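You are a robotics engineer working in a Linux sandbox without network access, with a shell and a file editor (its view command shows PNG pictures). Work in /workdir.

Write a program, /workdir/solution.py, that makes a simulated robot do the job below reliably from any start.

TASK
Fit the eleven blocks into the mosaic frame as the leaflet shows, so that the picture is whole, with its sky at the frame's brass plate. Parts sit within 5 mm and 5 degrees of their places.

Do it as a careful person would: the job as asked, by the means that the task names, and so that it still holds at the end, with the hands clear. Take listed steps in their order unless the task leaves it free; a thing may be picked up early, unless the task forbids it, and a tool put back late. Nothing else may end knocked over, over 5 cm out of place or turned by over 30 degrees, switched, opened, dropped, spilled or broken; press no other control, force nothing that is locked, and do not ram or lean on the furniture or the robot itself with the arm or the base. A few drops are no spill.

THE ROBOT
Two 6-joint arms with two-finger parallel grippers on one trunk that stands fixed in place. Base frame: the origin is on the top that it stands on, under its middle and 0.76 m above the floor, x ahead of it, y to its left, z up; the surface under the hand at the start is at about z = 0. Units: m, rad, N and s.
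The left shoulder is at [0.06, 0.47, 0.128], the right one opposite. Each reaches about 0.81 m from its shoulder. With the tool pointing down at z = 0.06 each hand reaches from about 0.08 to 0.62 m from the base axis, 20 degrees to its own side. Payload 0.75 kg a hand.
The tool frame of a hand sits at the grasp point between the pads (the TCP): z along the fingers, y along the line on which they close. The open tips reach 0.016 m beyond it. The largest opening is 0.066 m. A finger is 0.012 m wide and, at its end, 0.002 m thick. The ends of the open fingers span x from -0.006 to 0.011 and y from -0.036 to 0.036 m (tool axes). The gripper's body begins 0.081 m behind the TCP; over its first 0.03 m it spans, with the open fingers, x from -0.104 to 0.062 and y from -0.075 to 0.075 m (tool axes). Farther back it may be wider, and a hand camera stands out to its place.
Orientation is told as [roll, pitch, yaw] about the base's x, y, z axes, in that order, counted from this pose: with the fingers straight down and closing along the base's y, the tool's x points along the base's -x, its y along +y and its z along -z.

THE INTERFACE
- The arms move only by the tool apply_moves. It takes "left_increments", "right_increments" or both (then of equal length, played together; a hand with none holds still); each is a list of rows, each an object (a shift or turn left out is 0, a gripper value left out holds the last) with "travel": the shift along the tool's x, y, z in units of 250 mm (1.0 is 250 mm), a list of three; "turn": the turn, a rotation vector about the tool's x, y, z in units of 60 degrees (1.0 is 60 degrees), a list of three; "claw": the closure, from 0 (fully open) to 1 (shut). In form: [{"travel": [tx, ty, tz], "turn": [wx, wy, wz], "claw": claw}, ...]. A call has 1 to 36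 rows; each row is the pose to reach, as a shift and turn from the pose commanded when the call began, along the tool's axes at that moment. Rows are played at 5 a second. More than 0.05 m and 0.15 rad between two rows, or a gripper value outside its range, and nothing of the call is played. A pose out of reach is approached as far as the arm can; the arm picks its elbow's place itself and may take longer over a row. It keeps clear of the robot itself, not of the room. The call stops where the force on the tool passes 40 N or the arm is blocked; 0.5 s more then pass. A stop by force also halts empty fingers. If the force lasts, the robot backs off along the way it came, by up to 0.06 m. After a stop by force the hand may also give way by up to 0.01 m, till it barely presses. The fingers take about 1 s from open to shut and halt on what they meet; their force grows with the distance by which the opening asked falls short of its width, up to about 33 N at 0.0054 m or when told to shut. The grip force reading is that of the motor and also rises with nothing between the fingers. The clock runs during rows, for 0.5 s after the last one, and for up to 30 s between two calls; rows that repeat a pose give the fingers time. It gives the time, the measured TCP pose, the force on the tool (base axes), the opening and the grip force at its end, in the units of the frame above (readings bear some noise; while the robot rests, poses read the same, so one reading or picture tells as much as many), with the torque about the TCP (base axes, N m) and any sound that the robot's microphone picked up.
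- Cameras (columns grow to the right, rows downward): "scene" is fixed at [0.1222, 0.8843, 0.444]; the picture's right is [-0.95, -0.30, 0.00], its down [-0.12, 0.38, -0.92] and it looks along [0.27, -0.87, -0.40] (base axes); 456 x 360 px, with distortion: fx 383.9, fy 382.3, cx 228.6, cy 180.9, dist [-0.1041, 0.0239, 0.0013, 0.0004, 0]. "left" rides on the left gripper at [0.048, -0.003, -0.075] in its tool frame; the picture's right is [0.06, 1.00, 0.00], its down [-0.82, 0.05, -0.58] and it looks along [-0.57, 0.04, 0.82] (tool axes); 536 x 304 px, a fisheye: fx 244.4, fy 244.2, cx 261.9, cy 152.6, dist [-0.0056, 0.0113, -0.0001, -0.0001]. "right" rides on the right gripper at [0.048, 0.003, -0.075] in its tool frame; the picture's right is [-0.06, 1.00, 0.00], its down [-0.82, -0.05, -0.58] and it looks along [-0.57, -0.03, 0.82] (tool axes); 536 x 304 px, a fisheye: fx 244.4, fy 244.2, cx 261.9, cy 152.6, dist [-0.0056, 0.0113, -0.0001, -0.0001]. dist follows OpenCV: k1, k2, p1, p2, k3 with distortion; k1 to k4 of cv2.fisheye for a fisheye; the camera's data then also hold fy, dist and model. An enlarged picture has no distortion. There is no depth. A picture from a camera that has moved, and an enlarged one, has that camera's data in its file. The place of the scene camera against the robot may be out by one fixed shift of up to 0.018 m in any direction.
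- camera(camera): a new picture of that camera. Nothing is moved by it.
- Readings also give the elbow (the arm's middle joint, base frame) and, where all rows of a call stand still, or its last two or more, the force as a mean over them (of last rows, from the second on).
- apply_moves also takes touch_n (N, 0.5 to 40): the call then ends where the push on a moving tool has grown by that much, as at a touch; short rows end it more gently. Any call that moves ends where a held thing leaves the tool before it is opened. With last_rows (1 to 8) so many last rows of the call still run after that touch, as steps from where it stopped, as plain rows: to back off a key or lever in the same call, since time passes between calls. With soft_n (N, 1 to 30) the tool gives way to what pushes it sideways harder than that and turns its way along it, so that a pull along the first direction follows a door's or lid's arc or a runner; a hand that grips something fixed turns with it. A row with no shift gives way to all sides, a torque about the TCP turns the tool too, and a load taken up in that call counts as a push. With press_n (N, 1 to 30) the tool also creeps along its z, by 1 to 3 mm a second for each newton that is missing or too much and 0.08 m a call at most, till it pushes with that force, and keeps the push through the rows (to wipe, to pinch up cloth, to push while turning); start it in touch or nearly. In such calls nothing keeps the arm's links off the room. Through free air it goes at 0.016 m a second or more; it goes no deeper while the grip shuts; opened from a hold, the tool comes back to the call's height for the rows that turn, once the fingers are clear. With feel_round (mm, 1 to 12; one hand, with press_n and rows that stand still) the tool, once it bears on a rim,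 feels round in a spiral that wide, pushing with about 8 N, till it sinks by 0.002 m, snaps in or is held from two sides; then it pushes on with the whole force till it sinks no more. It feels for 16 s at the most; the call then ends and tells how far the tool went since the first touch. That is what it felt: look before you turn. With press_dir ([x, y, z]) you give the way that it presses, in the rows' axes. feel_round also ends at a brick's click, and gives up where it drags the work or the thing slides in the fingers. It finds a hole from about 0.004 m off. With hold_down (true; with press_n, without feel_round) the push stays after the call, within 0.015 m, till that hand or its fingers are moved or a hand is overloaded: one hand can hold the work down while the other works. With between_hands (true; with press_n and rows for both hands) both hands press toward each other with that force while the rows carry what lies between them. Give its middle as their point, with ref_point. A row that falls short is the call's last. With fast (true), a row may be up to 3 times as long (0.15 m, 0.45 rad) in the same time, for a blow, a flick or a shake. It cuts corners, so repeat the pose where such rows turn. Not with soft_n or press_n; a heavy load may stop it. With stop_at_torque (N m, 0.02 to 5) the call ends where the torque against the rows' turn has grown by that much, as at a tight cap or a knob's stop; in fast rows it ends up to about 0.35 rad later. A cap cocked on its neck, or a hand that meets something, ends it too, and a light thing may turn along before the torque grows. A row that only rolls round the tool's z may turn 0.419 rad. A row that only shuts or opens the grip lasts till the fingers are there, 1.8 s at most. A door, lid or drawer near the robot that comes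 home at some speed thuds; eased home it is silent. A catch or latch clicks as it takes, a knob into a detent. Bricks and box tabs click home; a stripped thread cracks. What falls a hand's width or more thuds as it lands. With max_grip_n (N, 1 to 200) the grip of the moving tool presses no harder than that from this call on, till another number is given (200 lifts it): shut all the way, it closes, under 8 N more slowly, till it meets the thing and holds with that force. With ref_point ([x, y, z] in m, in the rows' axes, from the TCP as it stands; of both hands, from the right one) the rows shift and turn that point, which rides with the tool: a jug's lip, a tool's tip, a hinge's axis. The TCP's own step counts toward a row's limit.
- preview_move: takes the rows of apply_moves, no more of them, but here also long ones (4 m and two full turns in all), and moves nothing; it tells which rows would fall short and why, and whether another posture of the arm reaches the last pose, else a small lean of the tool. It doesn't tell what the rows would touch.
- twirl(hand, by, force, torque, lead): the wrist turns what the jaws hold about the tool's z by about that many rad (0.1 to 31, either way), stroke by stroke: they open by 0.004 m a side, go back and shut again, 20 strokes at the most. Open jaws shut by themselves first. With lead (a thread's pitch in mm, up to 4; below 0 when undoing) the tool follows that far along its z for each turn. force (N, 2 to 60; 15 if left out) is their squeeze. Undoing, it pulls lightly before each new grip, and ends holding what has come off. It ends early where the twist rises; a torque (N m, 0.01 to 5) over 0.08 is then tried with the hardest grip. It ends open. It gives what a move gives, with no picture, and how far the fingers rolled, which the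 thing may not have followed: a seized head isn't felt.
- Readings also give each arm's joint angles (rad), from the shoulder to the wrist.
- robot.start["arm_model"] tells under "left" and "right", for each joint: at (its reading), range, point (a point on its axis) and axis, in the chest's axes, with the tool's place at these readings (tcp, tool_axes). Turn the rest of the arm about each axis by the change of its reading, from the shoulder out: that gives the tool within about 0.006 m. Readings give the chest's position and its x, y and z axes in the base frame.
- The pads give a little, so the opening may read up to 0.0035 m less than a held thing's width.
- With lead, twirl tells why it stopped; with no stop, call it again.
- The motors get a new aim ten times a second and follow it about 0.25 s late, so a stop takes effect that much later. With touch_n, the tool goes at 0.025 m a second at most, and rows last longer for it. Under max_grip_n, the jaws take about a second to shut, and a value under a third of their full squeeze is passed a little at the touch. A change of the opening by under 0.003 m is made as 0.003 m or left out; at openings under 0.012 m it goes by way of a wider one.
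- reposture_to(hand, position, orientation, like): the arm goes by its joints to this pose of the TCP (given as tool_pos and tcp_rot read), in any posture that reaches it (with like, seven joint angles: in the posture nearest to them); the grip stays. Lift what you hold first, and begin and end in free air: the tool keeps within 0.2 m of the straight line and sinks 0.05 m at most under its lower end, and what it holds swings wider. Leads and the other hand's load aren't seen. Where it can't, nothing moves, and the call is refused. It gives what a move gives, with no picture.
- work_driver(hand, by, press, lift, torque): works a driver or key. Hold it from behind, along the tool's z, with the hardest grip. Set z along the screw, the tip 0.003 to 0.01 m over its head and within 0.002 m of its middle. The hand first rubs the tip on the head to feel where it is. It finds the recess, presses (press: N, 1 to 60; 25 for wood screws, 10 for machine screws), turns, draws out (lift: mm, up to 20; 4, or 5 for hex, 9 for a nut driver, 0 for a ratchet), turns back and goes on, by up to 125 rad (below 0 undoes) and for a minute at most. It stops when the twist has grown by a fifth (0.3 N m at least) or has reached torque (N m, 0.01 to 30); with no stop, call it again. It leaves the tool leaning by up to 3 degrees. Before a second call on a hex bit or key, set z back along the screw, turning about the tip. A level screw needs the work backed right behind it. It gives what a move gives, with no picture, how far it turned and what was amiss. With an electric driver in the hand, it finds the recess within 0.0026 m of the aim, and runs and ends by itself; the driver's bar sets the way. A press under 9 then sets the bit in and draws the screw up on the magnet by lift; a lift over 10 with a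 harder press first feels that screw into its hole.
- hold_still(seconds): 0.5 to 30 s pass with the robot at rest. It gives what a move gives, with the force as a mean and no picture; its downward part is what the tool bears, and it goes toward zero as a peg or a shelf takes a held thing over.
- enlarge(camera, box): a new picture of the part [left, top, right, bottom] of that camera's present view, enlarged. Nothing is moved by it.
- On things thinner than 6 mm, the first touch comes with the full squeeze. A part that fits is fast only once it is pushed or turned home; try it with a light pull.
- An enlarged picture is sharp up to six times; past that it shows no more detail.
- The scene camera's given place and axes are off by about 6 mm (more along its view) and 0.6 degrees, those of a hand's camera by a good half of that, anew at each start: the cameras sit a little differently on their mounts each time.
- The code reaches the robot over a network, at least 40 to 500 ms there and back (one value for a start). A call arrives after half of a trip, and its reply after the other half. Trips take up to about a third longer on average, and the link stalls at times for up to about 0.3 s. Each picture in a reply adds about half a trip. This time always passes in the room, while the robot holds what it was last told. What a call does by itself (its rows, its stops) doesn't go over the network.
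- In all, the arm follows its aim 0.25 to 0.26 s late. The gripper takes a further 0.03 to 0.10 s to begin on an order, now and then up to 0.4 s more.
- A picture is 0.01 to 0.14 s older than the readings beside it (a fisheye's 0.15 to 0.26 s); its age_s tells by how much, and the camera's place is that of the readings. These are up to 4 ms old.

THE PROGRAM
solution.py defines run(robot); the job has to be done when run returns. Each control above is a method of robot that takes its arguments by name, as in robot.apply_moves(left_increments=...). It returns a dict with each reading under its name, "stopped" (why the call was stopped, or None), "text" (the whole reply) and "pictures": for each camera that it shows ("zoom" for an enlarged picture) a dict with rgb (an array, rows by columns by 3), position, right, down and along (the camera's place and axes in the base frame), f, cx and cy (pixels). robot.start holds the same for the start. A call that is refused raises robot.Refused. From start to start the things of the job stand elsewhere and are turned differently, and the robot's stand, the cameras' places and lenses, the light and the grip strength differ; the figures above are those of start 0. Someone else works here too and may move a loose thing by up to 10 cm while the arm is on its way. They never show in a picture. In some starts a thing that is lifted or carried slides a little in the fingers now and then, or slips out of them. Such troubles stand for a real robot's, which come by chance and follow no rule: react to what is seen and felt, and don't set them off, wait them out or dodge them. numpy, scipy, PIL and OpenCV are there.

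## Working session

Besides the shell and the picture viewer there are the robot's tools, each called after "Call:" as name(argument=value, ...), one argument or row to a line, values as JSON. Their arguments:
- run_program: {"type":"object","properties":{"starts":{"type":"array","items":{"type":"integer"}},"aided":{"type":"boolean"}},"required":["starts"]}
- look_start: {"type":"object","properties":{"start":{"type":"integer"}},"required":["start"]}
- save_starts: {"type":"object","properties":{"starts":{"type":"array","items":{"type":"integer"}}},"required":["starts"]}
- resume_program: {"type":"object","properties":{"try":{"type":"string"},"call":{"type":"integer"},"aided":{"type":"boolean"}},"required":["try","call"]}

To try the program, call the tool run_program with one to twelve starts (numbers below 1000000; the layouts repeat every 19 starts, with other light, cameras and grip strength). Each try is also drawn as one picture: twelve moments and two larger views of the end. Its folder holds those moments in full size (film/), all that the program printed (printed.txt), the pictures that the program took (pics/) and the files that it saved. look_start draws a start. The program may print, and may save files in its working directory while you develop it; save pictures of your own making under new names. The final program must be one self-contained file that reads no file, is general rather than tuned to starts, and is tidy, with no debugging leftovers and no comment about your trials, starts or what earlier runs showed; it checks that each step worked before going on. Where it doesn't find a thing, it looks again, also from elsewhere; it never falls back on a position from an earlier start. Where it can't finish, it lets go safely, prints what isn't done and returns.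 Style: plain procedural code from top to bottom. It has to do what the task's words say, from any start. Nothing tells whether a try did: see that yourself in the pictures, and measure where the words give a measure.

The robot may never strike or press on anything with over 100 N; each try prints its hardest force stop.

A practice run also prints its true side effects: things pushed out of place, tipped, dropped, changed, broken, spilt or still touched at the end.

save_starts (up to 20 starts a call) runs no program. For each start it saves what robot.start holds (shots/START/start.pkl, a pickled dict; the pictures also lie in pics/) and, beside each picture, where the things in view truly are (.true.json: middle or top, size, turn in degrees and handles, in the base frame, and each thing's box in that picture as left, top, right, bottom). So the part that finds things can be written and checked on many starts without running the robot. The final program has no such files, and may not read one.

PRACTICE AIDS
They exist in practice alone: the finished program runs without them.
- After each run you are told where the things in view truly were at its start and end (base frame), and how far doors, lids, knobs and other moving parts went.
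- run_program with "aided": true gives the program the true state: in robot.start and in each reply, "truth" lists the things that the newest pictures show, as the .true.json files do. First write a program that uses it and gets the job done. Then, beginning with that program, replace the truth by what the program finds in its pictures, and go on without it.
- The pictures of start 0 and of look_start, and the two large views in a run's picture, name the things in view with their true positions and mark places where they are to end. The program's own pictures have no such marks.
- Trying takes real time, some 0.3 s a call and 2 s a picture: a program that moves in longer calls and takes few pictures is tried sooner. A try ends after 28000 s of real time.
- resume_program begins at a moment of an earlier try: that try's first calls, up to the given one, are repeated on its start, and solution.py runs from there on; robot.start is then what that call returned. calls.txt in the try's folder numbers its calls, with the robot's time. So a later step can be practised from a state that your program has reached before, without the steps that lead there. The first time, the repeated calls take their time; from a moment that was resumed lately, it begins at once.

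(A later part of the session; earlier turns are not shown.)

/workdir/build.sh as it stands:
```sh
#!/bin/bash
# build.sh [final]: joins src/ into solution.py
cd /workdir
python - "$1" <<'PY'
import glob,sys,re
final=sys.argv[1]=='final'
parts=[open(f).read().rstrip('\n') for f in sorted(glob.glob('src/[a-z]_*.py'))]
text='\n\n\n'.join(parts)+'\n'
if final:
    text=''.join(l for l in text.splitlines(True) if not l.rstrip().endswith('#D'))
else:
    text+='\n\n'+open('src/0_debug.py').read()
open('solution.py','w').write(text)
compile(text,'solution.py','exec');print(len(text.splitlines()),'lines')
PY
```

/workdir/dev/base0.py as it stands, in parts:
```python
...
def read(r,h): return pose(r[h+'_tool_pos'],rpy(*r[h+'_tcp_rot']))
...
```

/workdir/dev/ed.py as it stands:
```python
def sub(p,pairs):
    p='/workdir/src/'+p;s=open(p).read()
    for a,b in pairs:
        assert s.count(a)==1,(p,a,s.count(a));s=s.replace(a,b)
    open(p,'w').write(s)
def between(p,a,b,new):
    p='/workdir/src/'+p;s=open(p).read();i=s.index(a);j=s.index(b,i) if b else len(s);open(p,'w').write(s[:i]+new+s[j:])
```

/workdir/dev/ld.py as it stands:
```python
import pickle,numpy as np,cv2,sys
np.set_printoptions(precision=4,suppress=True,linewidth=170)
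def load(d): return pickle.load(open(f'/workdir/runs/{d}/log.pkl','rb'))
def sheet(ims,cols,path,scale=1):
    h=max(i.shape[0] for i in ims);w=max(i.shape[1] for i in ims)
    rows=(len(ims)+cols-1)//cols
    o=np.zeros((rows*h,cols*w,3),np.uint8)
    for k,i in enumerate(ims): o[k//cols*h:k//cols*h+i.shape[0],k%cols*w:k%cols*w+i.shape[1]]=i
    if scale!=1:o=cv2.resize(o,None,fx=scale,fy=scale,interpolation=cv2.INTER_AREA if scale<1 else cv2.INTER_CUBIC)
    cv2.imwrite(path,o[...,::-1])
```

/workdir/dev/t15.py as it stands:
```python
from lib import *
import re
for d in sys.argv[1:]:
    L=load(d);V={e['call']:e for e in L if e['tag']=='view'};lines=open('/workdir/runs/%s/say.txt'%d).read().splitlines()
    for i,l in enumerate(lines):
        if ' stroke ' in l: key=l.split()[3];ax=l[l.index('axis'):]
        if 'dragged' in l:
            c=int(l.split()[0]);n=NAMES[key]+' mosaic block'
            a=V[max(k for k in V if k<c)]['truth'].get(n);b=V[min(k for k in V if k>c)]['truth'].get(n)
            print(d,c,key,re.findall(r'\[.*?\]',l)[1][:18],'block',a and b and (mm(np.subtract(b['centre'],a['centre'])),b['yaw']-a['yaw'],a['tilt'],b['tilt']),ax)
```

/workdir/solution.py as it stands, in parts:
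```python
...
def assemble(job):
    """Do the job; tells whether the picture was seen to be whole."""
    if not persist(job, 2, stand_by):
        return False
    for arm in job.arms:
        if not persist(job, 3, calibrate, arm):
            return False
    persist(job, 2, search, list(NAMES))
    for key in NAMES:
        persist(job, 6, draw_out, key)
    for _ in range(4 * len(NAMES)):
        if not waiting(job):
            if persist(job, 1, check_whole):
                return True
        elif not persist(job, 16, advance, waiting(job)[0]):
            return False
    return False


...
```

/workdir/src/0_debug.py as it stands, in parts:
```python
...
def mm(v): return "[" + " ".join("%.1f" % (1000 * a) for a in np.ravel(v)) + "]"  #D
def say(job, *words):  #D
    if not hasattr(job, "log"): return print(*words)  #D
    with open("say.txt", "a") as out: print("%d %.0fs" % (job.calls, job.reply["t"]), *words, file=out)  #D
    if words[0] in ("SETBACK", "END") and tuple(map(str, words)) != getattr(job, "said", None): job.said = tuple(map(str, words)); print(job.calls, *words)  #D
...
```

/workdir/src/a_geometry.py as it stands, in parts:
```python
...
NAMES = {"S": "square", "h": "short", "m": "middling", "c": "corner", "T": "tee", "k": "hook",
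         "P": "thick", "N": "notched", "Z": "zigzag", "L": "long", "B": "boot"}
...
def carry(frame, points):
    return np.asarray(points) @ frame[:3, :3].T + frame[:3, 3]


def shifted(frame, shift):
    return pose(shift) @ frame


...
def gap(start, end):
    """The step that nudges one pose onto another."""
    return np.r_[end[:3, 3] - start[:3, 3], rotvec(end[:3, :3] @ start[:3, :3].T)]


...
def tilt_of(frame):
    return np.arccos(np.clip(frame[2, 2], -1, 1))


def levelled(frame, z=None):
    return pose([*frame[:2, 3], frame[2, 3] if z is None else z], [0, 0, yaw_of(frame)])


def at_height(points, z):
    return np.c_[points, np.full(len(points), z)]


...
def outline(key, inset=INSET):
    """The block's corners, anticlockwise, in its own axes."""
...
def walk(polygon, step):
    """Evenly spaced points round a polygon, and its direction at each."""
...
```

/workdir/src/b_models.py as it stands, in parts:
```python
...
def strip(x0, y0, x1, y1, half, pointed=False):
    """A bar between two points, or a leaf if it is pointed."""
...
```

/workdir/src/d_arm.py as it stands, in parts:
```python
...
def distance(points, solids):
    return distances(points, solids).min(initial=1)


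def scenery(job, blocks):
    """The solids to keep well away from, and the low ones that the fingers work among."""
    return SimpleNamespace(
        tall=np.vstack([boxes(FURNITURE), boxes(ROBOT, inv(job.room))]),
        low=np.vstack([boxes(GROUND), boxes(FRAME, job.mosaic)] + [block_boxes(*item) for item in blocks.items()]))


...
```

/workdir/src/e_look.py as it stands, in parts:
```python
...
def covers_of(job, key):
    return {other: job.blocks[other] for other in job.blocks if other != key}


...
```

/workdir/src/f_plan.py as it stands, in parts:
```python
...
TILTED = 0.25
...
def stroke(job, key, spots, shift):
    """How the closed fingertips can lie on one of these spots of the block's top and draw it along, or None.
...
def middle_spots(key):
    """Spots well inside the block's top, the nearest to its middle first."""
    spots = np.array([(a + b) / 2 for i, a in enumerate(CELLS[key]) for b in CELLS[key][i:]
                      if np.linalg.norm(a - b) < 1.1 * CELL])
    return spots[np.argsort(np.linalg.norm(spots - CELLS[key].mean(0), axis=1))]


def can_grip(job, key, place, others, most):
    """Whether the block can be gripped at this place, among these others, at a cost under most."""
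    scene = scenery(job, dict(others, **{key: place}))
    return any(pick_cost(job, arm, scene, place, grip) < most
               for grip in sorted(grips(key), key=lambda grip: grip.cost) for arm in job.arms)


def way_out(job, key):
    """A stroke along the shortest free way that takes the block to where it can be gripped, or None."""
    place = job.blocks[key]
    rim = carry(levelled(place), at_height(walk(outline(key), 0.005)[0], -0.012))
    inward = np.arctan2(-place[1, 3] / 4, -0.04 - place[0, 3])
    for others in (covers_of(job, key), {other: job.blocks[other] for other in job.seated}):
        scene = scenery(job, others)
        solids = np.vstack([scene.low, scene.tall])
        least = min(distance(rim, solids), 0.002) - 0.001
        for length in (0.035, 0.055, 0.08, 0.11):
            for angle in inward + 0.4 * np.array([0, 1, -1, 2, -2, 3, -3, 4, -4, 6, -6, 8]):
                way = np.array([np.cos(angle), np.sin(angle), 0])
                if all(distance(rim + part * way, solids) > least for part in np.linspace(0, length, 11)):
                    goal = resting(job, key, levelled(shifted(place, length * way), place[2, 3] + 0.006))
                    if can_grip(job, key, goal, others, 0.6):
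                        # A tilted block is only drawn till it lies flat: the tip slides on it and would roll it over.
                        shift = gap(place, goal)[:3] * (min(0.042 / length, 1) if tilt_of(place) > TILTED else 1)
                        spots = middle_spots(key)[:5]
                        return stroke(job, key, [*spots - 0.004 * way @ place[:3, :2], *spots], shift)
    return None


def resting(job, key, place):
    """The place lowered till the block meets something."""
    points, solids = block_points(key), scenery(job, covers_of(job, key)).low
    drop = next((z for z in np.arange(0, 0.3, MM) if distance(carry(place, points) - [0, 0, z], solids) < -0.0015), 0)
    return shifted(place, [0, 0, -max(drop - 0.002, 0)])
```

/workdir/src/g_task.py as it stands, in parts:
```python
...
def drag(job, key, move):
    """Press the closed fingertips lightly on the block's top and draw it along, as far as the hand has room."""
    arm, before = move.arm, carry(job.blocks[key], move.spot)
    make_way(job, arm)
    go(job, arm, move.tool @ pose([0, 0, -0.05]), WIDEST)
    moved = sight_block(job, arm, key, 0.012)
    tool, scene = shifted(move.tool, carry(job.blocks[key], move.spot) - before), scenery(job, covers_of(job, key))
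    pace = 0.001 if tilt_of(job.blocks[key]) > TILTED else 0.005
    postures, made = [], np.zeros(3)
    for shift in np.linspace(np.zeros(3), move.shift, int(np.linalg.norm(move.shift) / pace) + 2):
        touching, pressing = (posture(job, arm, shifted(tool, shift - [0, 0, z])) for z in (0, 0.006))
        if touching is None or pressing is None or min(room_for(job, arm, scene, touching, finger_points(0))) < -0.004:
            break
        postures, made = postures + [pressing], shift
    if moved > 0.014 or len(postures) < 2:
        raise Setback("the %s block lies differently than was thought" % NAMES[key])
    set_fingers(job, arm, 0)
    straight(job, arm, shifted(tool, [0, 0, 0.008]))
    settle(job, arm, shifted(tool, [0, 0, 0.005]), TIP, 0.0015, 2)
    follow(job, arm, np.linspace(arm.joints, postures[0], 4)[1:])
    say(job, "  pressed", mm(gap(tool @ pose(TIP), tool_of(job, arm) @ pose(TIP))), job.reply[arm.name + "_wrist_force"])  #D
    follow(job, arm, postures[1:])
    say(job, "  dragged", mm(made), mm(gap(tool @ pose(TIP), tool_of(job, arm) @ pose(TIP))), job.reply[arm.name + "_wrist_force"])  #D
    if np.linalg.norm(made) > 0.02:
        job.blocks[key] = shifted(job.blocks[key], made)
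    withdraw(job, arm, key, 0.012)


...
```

View /workdir/v/a.png

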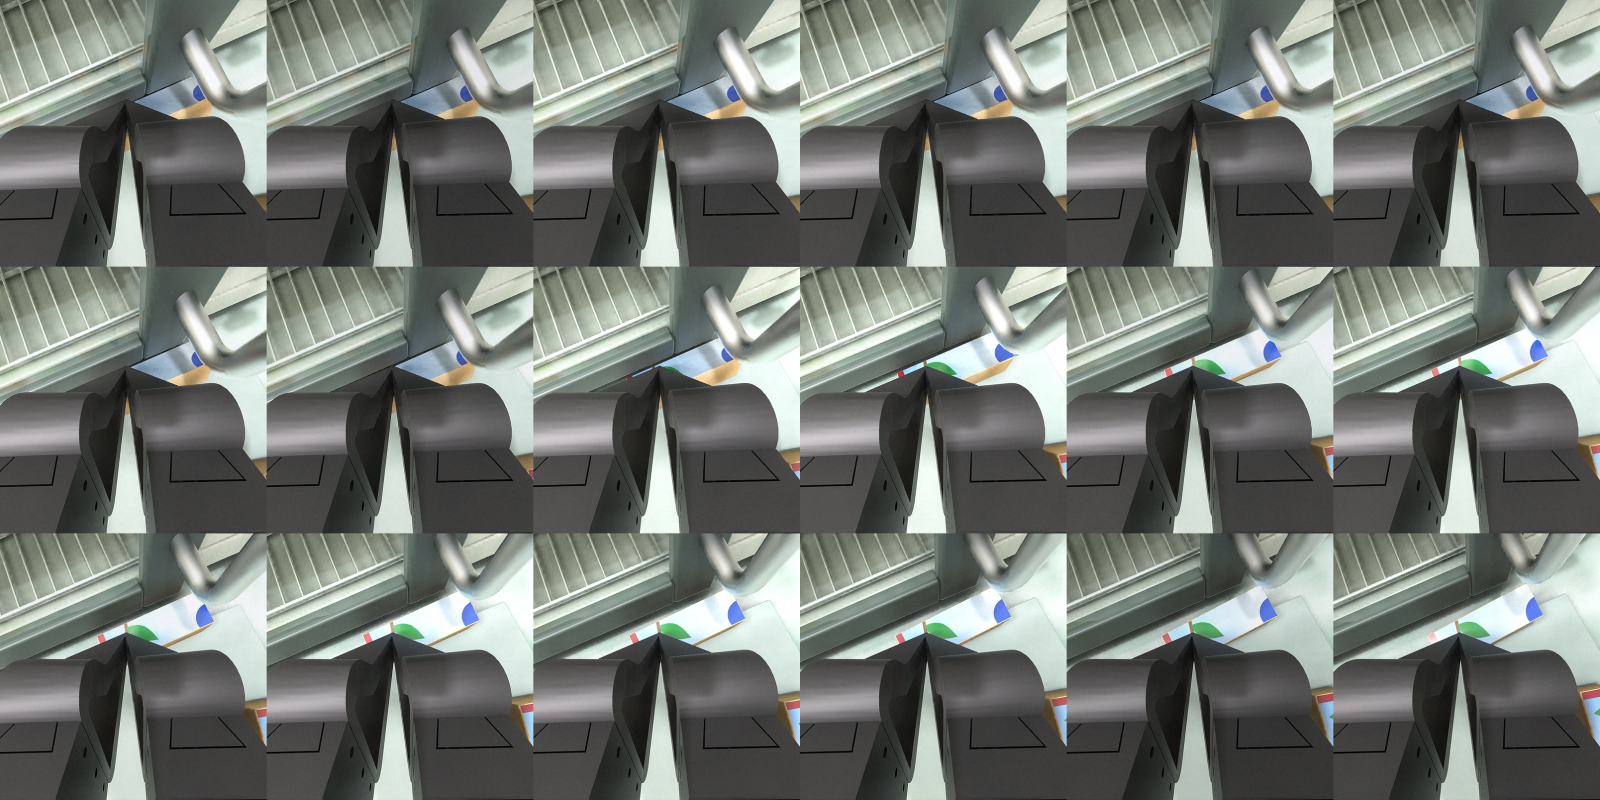

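```bash
cd /workdir/dev && python3 - <<'E'
from ed import *
between('f_plan.py','def way_out','def resting','''def way_out(job, key):
    """A stroke along the shortest free way that takes the block to where it can be gripped, or None.

    The tip slides on a tilted block till that lies flat, and would then roll it over: it is drawn aslant, and further.
    """
    place = job.blocks[key]
    rim = carry(levelled(place), at_height(walk(outline(key), 0.005)[0], -0.012))
    angles = np.arctan2(-place[1, 3] / 4, -0.04 - place[0, 3]) + 0.4 * np.array([0, 1, -1, 2, -2, 3, -3, 4, -4, 6, -6, 8])
    ways, lengths = at_height(np.c_[np.cos(angles), np.sin(angles)], 0), (0.035, 0.055, 0.08, 0.11)
    if tilt_of(place) > TILTED:
        ways, lengths = ways[np.abs(ways @ place[:3, 2]) < 0.75 * np.sin(tilt_of(place))], lengths[2:]
    for others in (covers_of(job, key), {other: job.blocks[other] for other in job.seated}):
        scene = scenery(job, others)
        solids = np.vstack([scene.low, scene.tall])
        least = min(distance(rim, solids), 0.002) - 0.001
        for length in lengths:
            for way in ways:
                if all(distance(rim + part * way, solids) > least for part in np.linspace(0, length, 11)):
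                    goal = resting(job, key, levelled(shifted(place, length * way), place[2, 3] + 0.006))
                    if can_grip(job, key, goal, others, 0.6):
                        spots = middle_spots(key)[:5]
                        return stroke(job, key, [*spots - 0.004 * way @ place[:3, :2], *spots], gap(place, goal)[:3])
    return None


''')
sub('g_task.py',[("pace = 0.001 if tilt_of(job.blocks[key]) > TILTED else 0.005","pace = 0.002 if tilt_of(job.blocks[key]) > TILTED else 0.005")])
E
cd .. && ./build.sh && cat dev/t11.py && cd dev && time python3 t11.py 1
```

```text
1833 lines
from t7 import *
def free(job,k):
    out=[]
    for i in range(4):
        if can_grip(job,k,job.blocks[k],{},np.inf): out.append('ok');break
        mv=way_out(job,k)
        if mv is None:out.append('NO WAY');break
        job.blocks[k]=levelled(shifted(job.blocks[k],mv.shift));out.append('drag')
    return out
if __name__=='__main__':
  for s in map(int,sys.argv[1:]):
    job=fake(s)
    for k in NAMES:
        t0=time.time();o=free(job,k)
        if o!=['ok']:print(s,k,o,round(time.time()-t0,1))
stroke m right cost 1.82 spot [2.3 11.1] shift [-74.5 80.9 6.0] axis [ 0.6  -0.22 -0.77] x [ 0.72 -0.26  0.64]
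1 m ['drag', 'ok'] 6.7
real	0m7.791s
user	0m7.730s
sys	0m0.122s
```

```bash
cd /workdir && ./build.sh && sed -i 's/for _ in range(4 \* len(NAMES)):/for _ in range(0):/' solution.py && grep -n "range(0)" solution.py
```

```text
1833 lines
1780:    for _ in range(0):
```

Call:
run_program(
  starts=[1,20,39,58],
  aided=true,
)

```text
start 1: the program ran to its end; ended at 317 s after 116 calls; force stops 0; side effects: none; picture: runs/023_start1/film.png
truly, at the start (base frame, m): square mosaic block middle [0.279, -0.428, 0.015], turned 165.0 degrees; short mosaic block middle [0.365, -0.362, 0.019], turned -102.0 degrees; middling mosaic block middle [0.479, -0.317, 0.015], turned 0.0 degrees; corner mosaic block middle [0.267, -0.269, 0.019], turned -126.0 degrees; hook mosaic block middle [0.292, -0.185, 0.019], turned -89.0 degrees; tee mosaic block middle [0.419, 0.17, 0.019], turned 95.0 degrees; notched mosaic block middle [0.275, 0.28, 0.019], turned -67.0 degrees; thick mosaic block middle [0.431, -0.208, 0.019], turned 72.0 degrees; long mosaic block middle [0.269, 0.395, 0.019], turned 45.0 degrees; zigzag mosaic block middle [0.275, 0.176, 0.019], turned -65.0 degrees; boot mosaic block middle [0.408, 0.273, 0.019], turned 90.0 degrees; drying box door middle [0.501, -0.226, 0.127], turned to -0.0 degrees (shut 0.0, open 110.0); mosaic leaflet middle [0.555, 0.18, 0.143], turned -90.0 degrees; drying box knob middle [0.494, -0.404, 0.08], turned to -35.0 degrees (shut -35.0, open 35.0); mosaic frame middle [0.35, 0.0, 0.021], turned -90.0 degrees; mosaic work board middle [0.35, 0.0, 0.008], turned -90.0 degrees
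truly, at the end (base frame, m): square mosaic block middle [0.279, -0.428, 0.015], turned 165.0 degrees; short mosaic block middle [0.365, -0.362, 0.019], turned -102.0 degrees; middling mosaic block middle [0.479, -0.304, 0.015], turned 0.0 degrees; corner mosaic block middle [0.267, -0.269, 0.019], turned -126.0 degrees; hook mosaic block middle [0.292, -0.185, 0.019], turned -89.0 degrees; tee mosaic block middle [0.419, 0.17, 0.019], turned 95.0 degrees; notched mosaic block middle [0.275, 0.28, 0.019], turned -67.0 degrees; thick mosaic block middle [0.432, -0.196, 0.019], turned 79.0 degrees; long mosaic block middle [0.269, 0.395, 0.019], turned 45.0 degrees; zigzag mosaic block middle [0.275, 0.176, 0.019], turned -65.0 degrees; boot mosaic block middle [0.408, 0.273, 0.019], turned 90.0 degrees; paint cup middle [0.42, 0.45, 0.03], turned -90.0 degrees; drying box plug middle [0.42, -0.598, 0.16], turned 180.0 degrees; drying box knob middle [0.494, -0.404, 0.08], turned to -35.0 degrees (shut -35.0, open 35.0); drying box door middle [0.501, -0.226, 0.127], turned to -0.0 degrees (shut 0.0, open 110.0); glue bowl middle [0.42, 0.565, 0.021], turned -90.0 degrees
truly, parts that move: drying box door turns from 0 (shut) to 110 (open) degrees: -0 at the start, -0 to -0 on the way, -0 at the end; drying box knob turns from -35 (shut) to 35 (open) degrees: -35 at the start, -35 to -35 on the way, -35 at the end
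49 SETBACK the middling block is not where it was
Not done: the picture was not seen whole. Blocks not in place: square, short, middling, corner, tee, hook, thick, notched, zigzag, long, boot. Last trouble: the middling block is not where it was.
116 END  worst 0.0 mm 0.0 deg

start 20: the program ran to its end; ended at 467 s after 169 calls; force stops 0; side effects: none; picture: runs/023_start20/film.png
truly, at the start (base frame, m): square mosaic block middle [0.279, -0.428, 0.015], turned 165.0 degrees; short mosaic block middle [0.365, -0.362, 0.019], turned -102.0 degrees; middling mosaic block middle [0.479, -0.317, 0.015], turned 0.0 degrees; corner mosaic block middle [0.267, -0.269, 0.019], turned -126.0 degrees; hook mosaic block middle [0.292, -0.185, 0.019], turned -89.0 degrees; tee mosaic block middle [0.419, 0.17, 0.019], turned 95.0 degrees; notched mosaic block middle [0.275, 0.28, 0.019], turned -67.0 degrees; thick mosaic block middle [0.431, -0.208, 0.019], turned 72.0 degrees; long mosaic block middle [0.269, 0.395, 0.019], turned 45.0 degrees; zigzag mosaic block middle [0.275, 0.176, 0.019], turned -65.0 degrees; boot mosaic block middle [0.408, 0.273, 0.019], turned 90.0 degrees; drying box door middle [0.501, -0.226, 0.127], turned to -0.0 degrees (shut 0.0, open 110.0); mosaic frame middle [0.35, 0.0, 0.021], turned -90.0 degrees; mosaic leaflet middle [0.555, 0.18, 0.143], turned -90.0 degrees; mosaic work board middle [0.35, 0.0, 0.008], turned -90.0 degrees; drying box knob middle [0.494, -0.404, 0.08], turned to -35.0 degrees (shut -35.0, open 35.0)
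truly, at the end (base frame, m): square mosaic block middle [0.279, -0.428, 0.015], turned 165.0 degrees; short mosaic block middle [0.365, -0.362, 0.019], turned -102.0 degrees; middling mosaic block middle [0.485, -0.318, 0.016], turned 0.0 degrees; corner mosaic block middle [0.267, -0.269, 0.019], turned -126.0 degrees; hook mosaic block middle [0.292, -0.185, 0.019], turned -89.0 degrees; tee mosaic block middle [0.419, 0.17, 0.019], turned 95.0 degrees; notched mosaic block middle [0.275, 0.28, 0.019], turned -67.0 degrees; thick mosaic block middle [0.431, -0.208, 0.019], turned 72.0 degrees; long mosaic block middle [0.269, 0.395, 0.019], turned 45.0 degrees; zigzag mosaic block middle [0.275, 0.176, 0.019], turned -65.0 degrees; boot mosaic block middle [0.408, 0.273, 0.019], turned 90.0 degrees; paint cup middle [0.42, 0.45, 0.03], turned -90.0 degrees; drying box plug middle [0.42, -0.598, 0.16], turned 180.0 degrees; drying box knob middle [0.494, -0.404, 0.08], turned to -35.0 degrees (shut -35.0, open 35.0); drying box door middle [0.501, -0.226, 0.127], turned to -0.0 degrees (shut 0.0, open 110.0); glue bowl middle [0.42, 0.565, 0.021], turned -90.0 degrees
truly, parts that move: drying box door turns from 0 (shut) to 110 (open) degrees: -0 at the start, -0 to -0 on the way, -0 at the end; drying box knob turns from -35 (shut) to 35 (open) degrees: -35 at the start, -35 to -35 on the way, -35 at the end
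107 SETBACK the middling block is not where it was
Not done: the picture was not seen whole. Blocks not in place: square, short, middling, corner, tee, hook, thick, notched, zigzag, long, boot. Last trouble: the middling block is not where it was.
169 END  worst 0.0 mm 0.0 deg

start 39: the program ran to its end; ended at 186 s after 62 calls; force stops 0; side effects: none; picture: runs/023_start39/film.png
truly, at the start (base frame, m): square mosaic block middle [0.279, -0.428, 0.015], turned 165.0 degrees; short mosaic block middle [0.365, -0.362, 0.019], turned -102.0 degrees; middling mosaic block middle [0.479, -0.317, 0.015], turned 0.0 degrees; corner mosaic block middle [0.267, -0.269, 0.019], turned -126.0 degrees; hook mosaic block middle [0.292, -0.185, 0.019], turned -89.0 degrees; tee mosaic block middle [0.419, 0.17, 0.019], turned 95.0 degrees; notched mosaic block middle [0.275, 0.28, 0.019], turned -67.0 degrees; thick mosaic block middle [0.431, -0.208, 0.019], turned 72.0 degrees; long mosaic block middle [0.269, 0.395, 0.019], turned 45.0 degrees; zigzag mosaic block middle [0.275, 0.176, 0.019], turned -65.0 degrees; boot mosaic block middle [0.408, 0.273, 0.019], turned 90.0 degrees; drying box door middle [0.501, -0.226, 0.127], turned to -0.0 degrees (shut 0.0, open 110.0); mosaic frame middle [0.35, 0.0, 0.021], turned -90.0 degrees; mosaic work board middle [0.35, 0.0, 0.008], turned -90.0 degrees; mosaic leaflet middle [0.555, 0.18, 0.143], turned -90.0 degrees; drying box knob middle [0.494, -0.404, 0.08], turned to -35.0 degrees (shut -35.0, open 35.0)
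truly, at the end (base frame, m): square mosaic block middle [0.279, -0.428, 0.015], turned 165.0 degrees; short mosaic block middle [0.365, -0.362, 0.019], turned -102.0 degrees; middling mosaic block middle [0.417, -0.289, 0.019], turned 6.0 degrees; corner mosaic block middle [0.267, -0.269, 0.019], turned -126.0 degrees; hook mosaic block middle [0.292, -0.185, 0.019], turned -89.0 degrees; tee mosaic block middle [0.419, 0.17, 0.019], turned 95.0 degrees; notched mosaic block middle [0.275, 0.28, 0.019], turned -67.0 degrees; thick mosaic block middle [0.431, -0.207, 0.019], turned 72.0 degrees; long mosaic block middle [0.269, 0.395, 0.019], turned 45.0 degrees; zigzag mosaic block middle [0.275, 0.176, 0.019], turned -65.0 degrees; boot mosaic block middle [0.408, 0.273, 0.019], turned 90.0 degrees; paint cup middle [0.42, 0.45, 0.03], turned -90.0 degrees; drying box plug middle [0.42, -0.598, 0.16], turned 180.0 degrees; drying box knob middle [0.494, -0.404, 0.08], turned to -35.0 degrees (shut -35.0, open 35.0); drying box door middle [0.501, -0.226, 0.127], turned to -0.0 degrees (shut 0.0, open 110.0); glue bowl middle [0.42, 0.565, 0.021], turned -90.0 degrees
truly, parts that move: drying box door turns from 0 (shut) to 110 (open) degrees: -0 at the start, -0 to -0 on the way, -0 at the end; drying box knob turns from -35 (shut) to 35 (open) degrees: -35 at the start, -35 to -35 on the way, -35 at the end
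Not done: the picture was not seen whole. Blocks not in place: square, short, middling, corner, tee, hook, thick, notched, zigzag, long, boot. Last trouble: none.
62 END  worst 0.0 mm 0.0 deg

start 58: the program ran to its end; ended at 181 s after 61 calls; force stops 0; side effects: none; picture: runs/023_start58/film.png
truly, at the start (base frame, m): square mosaic block middle [0.279, -0.428, 0.015], turned 165.0 degrees; short mosaic block middle [0.365, -0.362, 0.019], turned -102.0 degrees; middling mosaic block middle [0.479, -0.317, 0.015], turned 0.0 degrees; corner mosaic block middle [0.267, -0.269, 0.019], turned -126.0 degrees; hook mosaic block middle [0.292, -0.185, 0.019], turned -89.0 degrees; tee mosaic block middle [0.419, 0.17, 0.019], turned 95.0 degrees; notched mosaic block middle [0.275, 0.28, 0.019], turned -67.0 degrees; thick mosaic block middle [0.431, -0.208, 0.019], turned 72.0 degrees; long mosaic block middle [0.269, 0.395, 0.019], turned 45.0 degrees; zigzag mosaic block middle [0.275, 0.176, 0.019], turned -65.0 degrees; boot mosaic block middle [0.408, 0.273, 0.019], turned 90.0 degrees; mosaic frame middle [0.35, 0.0, 0.021], turned -90.0 degrees; drying box door middle [0.501, -0.226, 0.127], turned to -0.0 degrees (shut 0.0, open 110.0); mosaic work board middle [0.35, 0.0, 0.008], turned -90.0 degrees; mosaic leaflet middle [0.555, 0.18, 0.143], turned -90.0 degrees; drying box knob middle [0.494, -0.404, 0.08], turned to -35.0 degrees (shut -35.0, open 35.0)
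truly, at the end (base frame, m): square mosaic block middle [0.279, -0.428, 0.015], turned 165.0 degrees; short mosaic block middle [0.365, -0.362, 0.019], turned -102.0 degrees; middling mosaic block middle [0.414, -0.287, 0.019], turned 3.0 degrees; corner mosaic block middle [0.267, -0.269, 0.019], turned -126.0 degrees; hook mosaic block middle [0.292, -0.185, 0.019], turned -89.0 degrees; tee mosaic block middle [0.419, 0.17, 0.019], turned 95.0 degrees; notched mosaic block middle [0.275, 0.28, 0.019], turned -67.0 degrees; thick mosaic block middle [0.426, -0.2, 0.019], turned 72.0 degrees; long mosaic block middle [0.269, 0.395, 0.019], turned 45.0 degrees; zigzag mosaic block middle [0.275, 0.176, 0.019], turned -65.0 degrees; boot mosaic block middle [0.408, 0.273, 0.019], turned 90.0 degrees; paint cup middle [0.42, 0.45, 0.03], turned -90.0 degrees; drying box plug middle [0.42, -0.598, 0.16], turned 180.0 degrees; drying box knob middle [0.494, -0.404, 0.08], turned to -35.0 degrees (shut -35.0, open 35.0); drying box door middle [0.501, -0.226, 0.127], turned to -0.0 degrees (shut 0.0, open 110.0); glue bowl middle [0.42, 0.565, 0.021], turned -90.0 degrees
truly, parts that move: drying box door turns from 0 (shut) to 110 (open) degrees: -0 at the start, -0 to -0 on the way, -0 at the end; drying box knob turns from -35 (shut) to 35 (open) degrees: -35 at the start, -35 to -35 on the way, -35 at the end
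Not done: the picture was not seen whole. Blocks not in place: square, short, middling, corner, tee, hook, thick, notched, zigzag, long, boot. Last trouble: none.
61 END  worst 0.0 mm 0.0 deg
```

```bash
cd /workdir && for s in 1 20 39 58; do echo "== $s"; grep -E "stroke|pressed|dragged|sight m|SETBACK|found m" runs/023_start$s/say.txt | head -22 | cut -c1-150; done; cd dev; python3 t15.py 023_start1 023_start20 023_start39 023_start58 | cut -c1-130
```

```text
== 1
27 77s found m 0.72 off [-4.9 2.0 1.8] yaw -0.3 tilt 29.5/33
35 109s stroke m right cost 1.61 spot [2.3 11.1] shift [-73.7 81.6 6.0] axis [ 0.6  -0.22 -0.77] x [ 0.72 -0.26  0.64]
38 125s   sight m 0.71 moved [4.2 -0.3 -0.6 -44.9 26.1 6.3] off [-0.9 1.3 1.3] yaw -0.7 tilt 31.0/33
42 132s   pressed [0.7 1.3 -0.7 3.6 -12.5 -1.2] [-6.1, -0.8, 13.0]
45 146s   dragged [-73.7 81.6 6.0] [-66.6 78.0 6.2 1.0 -13.5 -9.4] [-1.3, -6.6, 7.7]
49 151s   sight m 0.34 moved [-90.8 63.6 8.2 -829.9 -28.9 -2996.6] off [-160.3 138.6 14.1] yaw -178.7 tilt 0.0/32
49 151s SETBACK the middling block is not where it was
52 160s found m 0.78 off [-5.0 3.4 4.1] yaw 0.2 tilt 28.5/32
52 160s stroke m right cost 1.47 spot [2.3 11.1] shift [-74.6 80.8 6.0] axis [ 0.63 -0.11 -0.77] x [ 0.75 -0.13  0.64]
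55 178s   sight m 0.73 moved [4.4 -1.0 -3.6 -42.8 25.1 -1.5] off [-0.8 2.0 0.6] yaw -0.6 tilt 29.9/32
59 185s   pressed [0.4 0.9 -0.4 6.0 -14.6 0.1] [-8.7, -1.8, 15.4]
62 199s   dragged [-74.6 80.8 6.0] [-68.8 78.9 6.5 3.6 -12.3 -13.4] [-3.7, -7.5, 9.3]
66 204s   sight m 0.75 moved [75.0 -71.3 -4.6 27.4 -34.3 20.7] off [-0.1 2.7 1.8] yaw 1.0 tilt 27.9/31
66 204s stroke m right cost 1.63 spot [2.5 16.8] shift [-77.0 -78.5 3.0] axis [ 0.63 -0.11 -0.77] x [ 0.75 -0.13  0.64]
68 213s   sight m 0.77 moved [-0.2 -0.8 -1.4 -14.2 16.6 -18.7] off [-0.4 1.8 0.5] yaw -0.2 tilt 28.9/31
72 220s   pressed [0.1 1.4 -0.5 5.1 -10.5 -5.6] [-9.2, -2.0, 13.1]
74 226s   dragged [-27.5 -28.1 1.1] [-22.5 -22.8 6.4 10.2 -27.5 3.2] [6.2, 5.6, 5.8]
78 231s   sight m 0.78 moved [26.9 27.2 -1.3 -12.0 38.4 0.6] off [-1.4 1.9 0.5] yaw -0.4 tilt 31.1/33
78 231s stroke m right cost 1.59 spot [2.4 16.9] shift [-77.3 -78.3 5.0] axis [ 0.63 -0.11 -0.77] x [ 0.75 -0.13  0.64]
80 239s   sight m 0.76 moved [0.6 -0.1 0.3 7.1 -0.8 3.1] off [-0.8 1.8 0.8] yaw -0.1 tilt 31.0/33
84 246s   pressed [0.3 1.3 -0.3 4.2 -12.8 -0.4] [-5.1, -1.8, 10.6]
86 252s   dragged [-27.6 -28.0 1.8] [-22.5 -23.4 6.5 11.2 -28.0 7.8] [6.8, 4.1, 5.1]
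== 20
87 238s found m 0.63 off [1.0 -1.2 4.8] yaw 0.4 tilt 31.4/33
95 255s stroke m right cost 1.98 spot [2.5 30.8] shift [-78.7 -76.9 5.0] axis [ 0.63 -0.11 -0.77] x [ 0.75 -0.13  0.64]
98 273s   sight m 0.63 moved [-0.1 2.1 -0.4 -47.0 0.3 -13.0] off [0.9 0.6 4.4] yaw -1.1 tilt 31.5/33
102 282s   pressed [2.8 0.0 0.5 7.0 -10.6 -2.0] [-1.1, 0.0, 8.7]
103 287s   dragged [-25.3 -24.7 1.6] [-20.2 -19.7 7.1 12.6 -29.8 7.8] [6.4, 4.2, 5.4]
107 292s   sight m 0.24 moved [-25.8 21.0 -10.7 -397.5 -456.7 -1490.2] off [-50.1 -1.8 -7.2] yaw -88.9 tilt 0.0/60
107 292s SETBACK the middling block is not where it was
== 39
27 78s found m 0.63 off [-1.3 0.8 2.0] yaw -0.5 tilt 28.3/33
35 113s stroke m right cost 1.72 spot [2.4 11.1] shift [-74.2 81.2 6.0] axis [ 0.6  -0.22 -0.77] x [ 0.72 -0.26  0.64]
38 131s   sight m 0.7 moved [1.8 -1.4 0.2 -14.9 44.6 10.3] off [0.1 -0.8 2.4] yaw -0.2 tilt 30.8/33
42 139s   pressed [2.9 1.1 0.2 1.1 -12.0 4.0] [0.5, 0.0, 9.4]
45 153s   dragged [-74.2 81.2 6.0] [-66.0 75.8 6.5 2.3 -13.6 -15.2] [-0.5, -6.8, 6.8]
49 157s   sight m 0.88 moved [35.8 -44.8 -2.7 32.3 -538.8 101.6] off [0.9 -0.4 0.3] yaw 0.8 tilt 0.1/0
49 157s stroke m right cost 0.7 spot [3.9 0.9] shift [-33.2 -11.1 0.0] axis [ 0.41 -0.23 -0.88] x [ 0.76 -0.44  0.47]
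51 164s   sight m 0.86 moved [-0.4 -0.4 -0.4 -1.3 1.4 -5.8] off [0.4 -0.7 -0.1] yaw 0.5 tilt 0.0/0
55 171s   pressed [3.3 1.4 2.0 0.0 -16.3 2.0] [-3.4, -0.4, 15.3]
56 173s   dragged [-33.2 -11.1 0.0] [-27.2 -8.1 2.1 11.9 -22.1 2.3] [7.8, 5.6, 5.0]
60 178s   sight m 0.84 moved [5.8 2.8 0.2 0.4 -0.2 3.1] off [1.1 -1.0 0.1] yaw -0.4 tilt 0.0/0
== 58
27 76s found m 0.61 off [-3.4 -0.4 1.6] yaw -1.5 tilt 28.0/33
35 111s stroke m right cost 1.72 spot [2.5 11.1] shift [-73.8 81.6 6.0] axis [ 0.6  -0.22 -0.77] x [ 0.72 -0.26  0.64]
38 129s   sight m 0.69 moved [2.9 2.1 0.4 14.2 53.3 15.8] off [-0.9 1.7 2.3] yaw -0.3 tilt 31.0/33
42 137s   pressed [0.5 1.0 0.0 0.2 -10.6 -8.3] [-7.9, -3.0, 14.9]
45 150s   dragged [-73.8 81.6 6.0] [-65.7 79.2 6.7 3.7 -15.4 -11.7] [-1.3, -7.9, 6.9]
49 154s   sight m 0.89 moved [33.0 -44.2 -2.4 27.5 -542.1 74.7] off [0.4 1.2 0.5] yaw 0.0 tilt 0.1/0
49 154s stroke m right cost 0.7 spot [3.9 1.0] shift [-33.3 -10.9 -1.0] axis [ 0.41 -0.23 -0.88] x [ 0.76 -0.44  0.47]
51 161s   sight m 0.85 moved [-0.7 -0.1 -0.5 -1.1 1.1 -6.2] off [-0.2 1.1 0.0] yaw -0.3 tilt 0.0/0
54 166s   pressed [2.7 0.8 1.6 5.7 -15.5 -0.5] [-3.8, -0.2, 14.8]
55 169s   dragged [-33.3 -10.9 -1.0] [-27.4 -7.8 1.5 15.8 -26.4 4.1] [7.7, 6.3, 4.6]
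59 173s   sight m 0.83 moved [5.9 3.3 1.1 0.3 -0.1 -21.5] off [0.4 1.5 0.1] yaw -0.5 tilt 0.0/0
023_start1 45 m [-66.6 78.0 6.2 1. block ('[0.0 8.0 0.0]', 0.0, 33, 32) axis [ 0.6  -0.22 -0.77] x [ 0.72 -0.26  0.64]
023_start1 62 m [-68.8 78.9 6.5 3. block ('[0.0 9.0 0.0]', 0.0, 32, 31) axis [ 0.63 -0.11 -0.77] x [ 0.75 -0.13  0.64]
023_start1 74 m [-22.5 -22.8 6.4 1 block ('[0.0 -1.0 0.0]', 0.0, 31, 33) axis [ 0.63 -0.11 -0.77] x [ 0.75 -0.13  0.64]
023_start1 86 m [-22.5 -23.4 6.5 1 block ('[0.0 -1.0 0.0]', 0.0, 33, 32) axis [ 0.63 -0.11 -0.77] x [ 0.75 -0.13  0.64]
023_start1 98 m [-21.1 -21.5 6.5 1 block ('[0.0 -1.0 0.0]', 0.0, 32, 32) axis [ 0.63 -0.11 -0.77] x [ 0.75 -0.13  0.64]
023_start1 110 m [-18.9 -21.4 6.3 1 block ('[0.0 -1.0 0.0]', 0.0, 32, 31) axis [ 0.63 -0.11 -0.77] x [ 0.75 -0.13  0.64]
023_start20 103 m [-20.2 -19.7 7.1 1 block ('[5.0 -1.0 1.0]', 0.0, 33, 60) axis [ 0.63 -0.11 -0.77] x [ 0.75 -0.13  0.64]
023_start39 45 m [-66.0 75.8 6.5 2. block ('[-34.0 36.0 4.0]', 5.0, 33, 0) axis [ 0.6  -0.22 -0.77] x [ 0.72 -0.26  0.64]
023_start39 56 m [-27.2 -8.1 2.1 11 block ('[-28.0 -8.0 0.0]', 1.0, 0, 0) axis [ 0.41 -0.23 -0.88] x [ 0.76 -0.44  0.47]
023_start58 45 m [-65.7 79.2 6.7 3. block ('[-37.0 38.0 4.0]', 4.0, 33, 0) axis [ 0.6  -0.22 -0.77] x [ 0.72 -0.26  0.64]
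023_start58 55 m [-27.4 -7.8 1.5 15 block ('[-28.0 -8.0 0.0]', -1.0, 0, 0) axis [ 0.41 -0.23 -0.88] x [ 0.76 -0.44  0.47]
```

```bash
cd /workdir/dev; cat > t16.py <<'E'
from lib import *
import re
for d in sys.argv[1:]:
    try: L=load(d)
    except Exception: continue
    V={e['call']:e for e in L if e['tag']=='view'};lines=open('/workdir/runs/%s/say.txt'%d).read().splitlines()
    num=lambda s:np.array(s.strip('[]').replace(',',' ').split(),float)
    for i,l in enumerate(lines):
        if ' stroke ' in l:
            key=l.split()[3];b=re.findall(r'\[.*?\]',l);ax=num(b[2]);x=num(b[3]) if len(b)>3 else np.zeros(3)
        if 'pressed' in l: p0=num(re.findall(r'\[.*?\]',l)[0])[:3]
        if 'dragged' in l:
            c=int(l.split()[0]);n=NAMES[key]+' mosaic block';bb=re.findall(r'\[.*?\]',l)
            a=V[max(k for k in V if k<c)]['truth'].get(n);b=V[min(k for k in V if k>c)]['truth'].get(n)
            if a and b and a['tilt']<10: print(d,key,'lean %d'%np.degrees(np.arccos(-ax[2])),'xz',x[2],'tool',(num(bb[1])[:2]-p0[:2]).round(),'block',mm(np.subtract(b['centre'],a['centre'])[:2]),b['yaw']-a['yaw'],'ax',ax[:2])
E
python3 t16.py $(cd ../runs; ls -d 01[79]* 022* 023*) 2>&1 | cut -c1-150
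```

```text
017_start13 m lean 18 xz 0.31 tool [4. 2.] block [-22.0 12.0] 1.0 ax [ 0.27 -0.15]
017_start13 m lean 18 xz 0.0 tool [8. 4.] block [-26.0 4.0] 0.0 ax [ 0.15 -0.27]
017_start13 m lean 18 xz 0.31 tool [-9. 12.] block [0.0 -1.0] 1.0 ax [-0.15 -0.27]
017_start13 m lean 18 xz 0.31 tool [-9. 12.] block [0.0 -2.0] 1.0 ax [-0.15 -0.27]
017_start13 N lean 0 xz 0.0 tool [  6. -10.] block [-1.0 3.0] 0.0 ax [0. 0.]
017_start3 P lean 29 xz 0.5 tool [5. 6.] block [-70.0 -2.0] 32.0 ax [ 0.43 -0.25]
017_start3 m lean 0 xz 0.0 tool [-8. 15.] block [-1.0 -2.0] 2.0 ax [0. 0.]
017_start3 m lean 18 xz 0.31 tool [-9. 13.] block [0.0 -1.0] 1.0 ax [-0.15 -0.27]
017_start3 N lean 0 xz 0.0 tool [  4. -12.] block [-1.0 2.0] 0.0 ax [0. 0.]
017_start8 m lean 0 xz 0.0 tool [ 4. 11.] block [-2.0 -4.0] 0.0 ax [0. 0.]
017_start8 N lean 0 xz 0.0 tool [  4. -12.] block [0.0 2.0] 0.0 ax [0. 0.]
019_start14 m lean 39 xz -0.45 tool [-34.   2.] block [-11.0 1.0] 1.0 ax [ 0.6  -0.22]
019_start14 m lean 39 xz 0.45 tool [-26.  10.] block [-14.0 7.0] -1.0 ax [ 0.49 -0.41]
019_start14 m lean 39 xz 0.45 tool [-28.  15.] block [-25.0 13.0] 1.0 ax [ 0.49 -0.41]
019_start14 m lean 0 xz 0.0 tool [-2. -6.] block [-2.0 -5.0] 1.0 ax [0. 0.]
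019_start14 B lean 0 xz 0.0 tool [-30. -18.] block [-28.0 -18.0] 0.0 ax [0. 0.]
019_start15 h lean 47 xz 0.53 tool [-57.   6.] block [0.0 0.0] 0.0 ax [0.57 0.48]
019_start15 h lean 47 xz 0.53 tool [-83.   7.] block [0.0 0.0] 0.0 ax [0.57 0.48]
019_start15 h lean 47 xz 0.53 tool [-82.   7.] block [0.0 0.0] 0.0 ax [0.57 0.48]
019_start15 h lean 47 xz 0.53 tool [-82.   6.] block [0.0 0.0] 0.0 ax [0.57 0.48]
019_start15 h lean 47 xz 0.53 tool [-83.   8.] block [0.0 0.0] 0.0 ax [0.57 0.48]
019_start15 h lean 47 xz 0.53 tool [-83.   7.] block [0.0 0.0] 0.0 ax [0.57 0.48]
019_start15 h lean 47 xz 0.53 tool [-82.   8.] block [0.0 0.0] 0.0 ax [0.57 0.48]
019_start15 h lean 47 xz 0.53 tool [-82.   7.] block [0.0 0.0] 0.0 ax [0.57 0.48]
019_start15 h lean 47 xz 0.53 tool [-82.   8.] block [1.0 0.0] 0.0 ax [0.57 0.48]
019_start15 h lean 47 xz -0.0 tool [-63.   4.] block [0.0 0.0] 0.0 ax [ 0.7  -0.25]
019_start15 h lean 39 xz 0.45 tool [-57.   5.] block [-10.0 0.0] -49.0 ax [ 0.6  -0.22]
019_start15 m lean 0 xz 0.0 tool [-1. -7.] block [0.0 -1.0] 0.0 ax [0. 0.]
019_start15 m lean 0 xz 0.0 tool [-1. -5.] block [0.0 0.0] 1.0 ax [0. 0.]
019_start7 m lean 39 xz 0.64 tool [-81.   3.] block [-67.0 3.0] -14.0 ax [ 0.64 -0.  ]
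019_start7 m lean 18 xz 0.31 tool [ 3. -9.] block [0.0 -1.0] 1.0 ax [-0.15 -0.27]
019_start7 m lean 18 xz 0.31 tool [ 2. -8.] block [0.0 -1.0] 1.0 ax [-0.15 -0.27]
019_start7 N lean 0 xz 0.0 tool [-1.  7.] block [0.0 2.0] 0.0 ax [0. 0.]
022_start15 h lean 50 xz 0.77 tool [-44.   5.] block [-10.0 0.0] -14.0 ax [0.59 0.49]
022_start33 m lean 39 xz 0.64 tool [-50.  24.] block [-48.0 24.0] 0.0 ax [ 0.56 -0.32]
022_start34 h lean 50 xz 0.77 tool [-45.   2.] block [-10.0 2.0] -22.0 ax [ 0.66 -0.38]
022_start39 m lean 33 xz 0.56 tool [-48.  24.] block [-43.0 24.0] 0.0 ax [ 0.55 -0.1 ]
022_start39 m lean 11 xz 0.21 tool [-24.  17.] block [-22.0 18.0] 1.0 ax [ 0.2  -0.04]
023_start39 m lean 28 xz 0.47 tool [-30. -10.] block [-28.0 -8.0] 1.0 ax [ 0.41 -0.23]
023_start58 m lean 28 xz 0.47 tool [-30.  -9.] block [-28.0 -8.0] -1.0 ax [ 0.41 -0.23]
```

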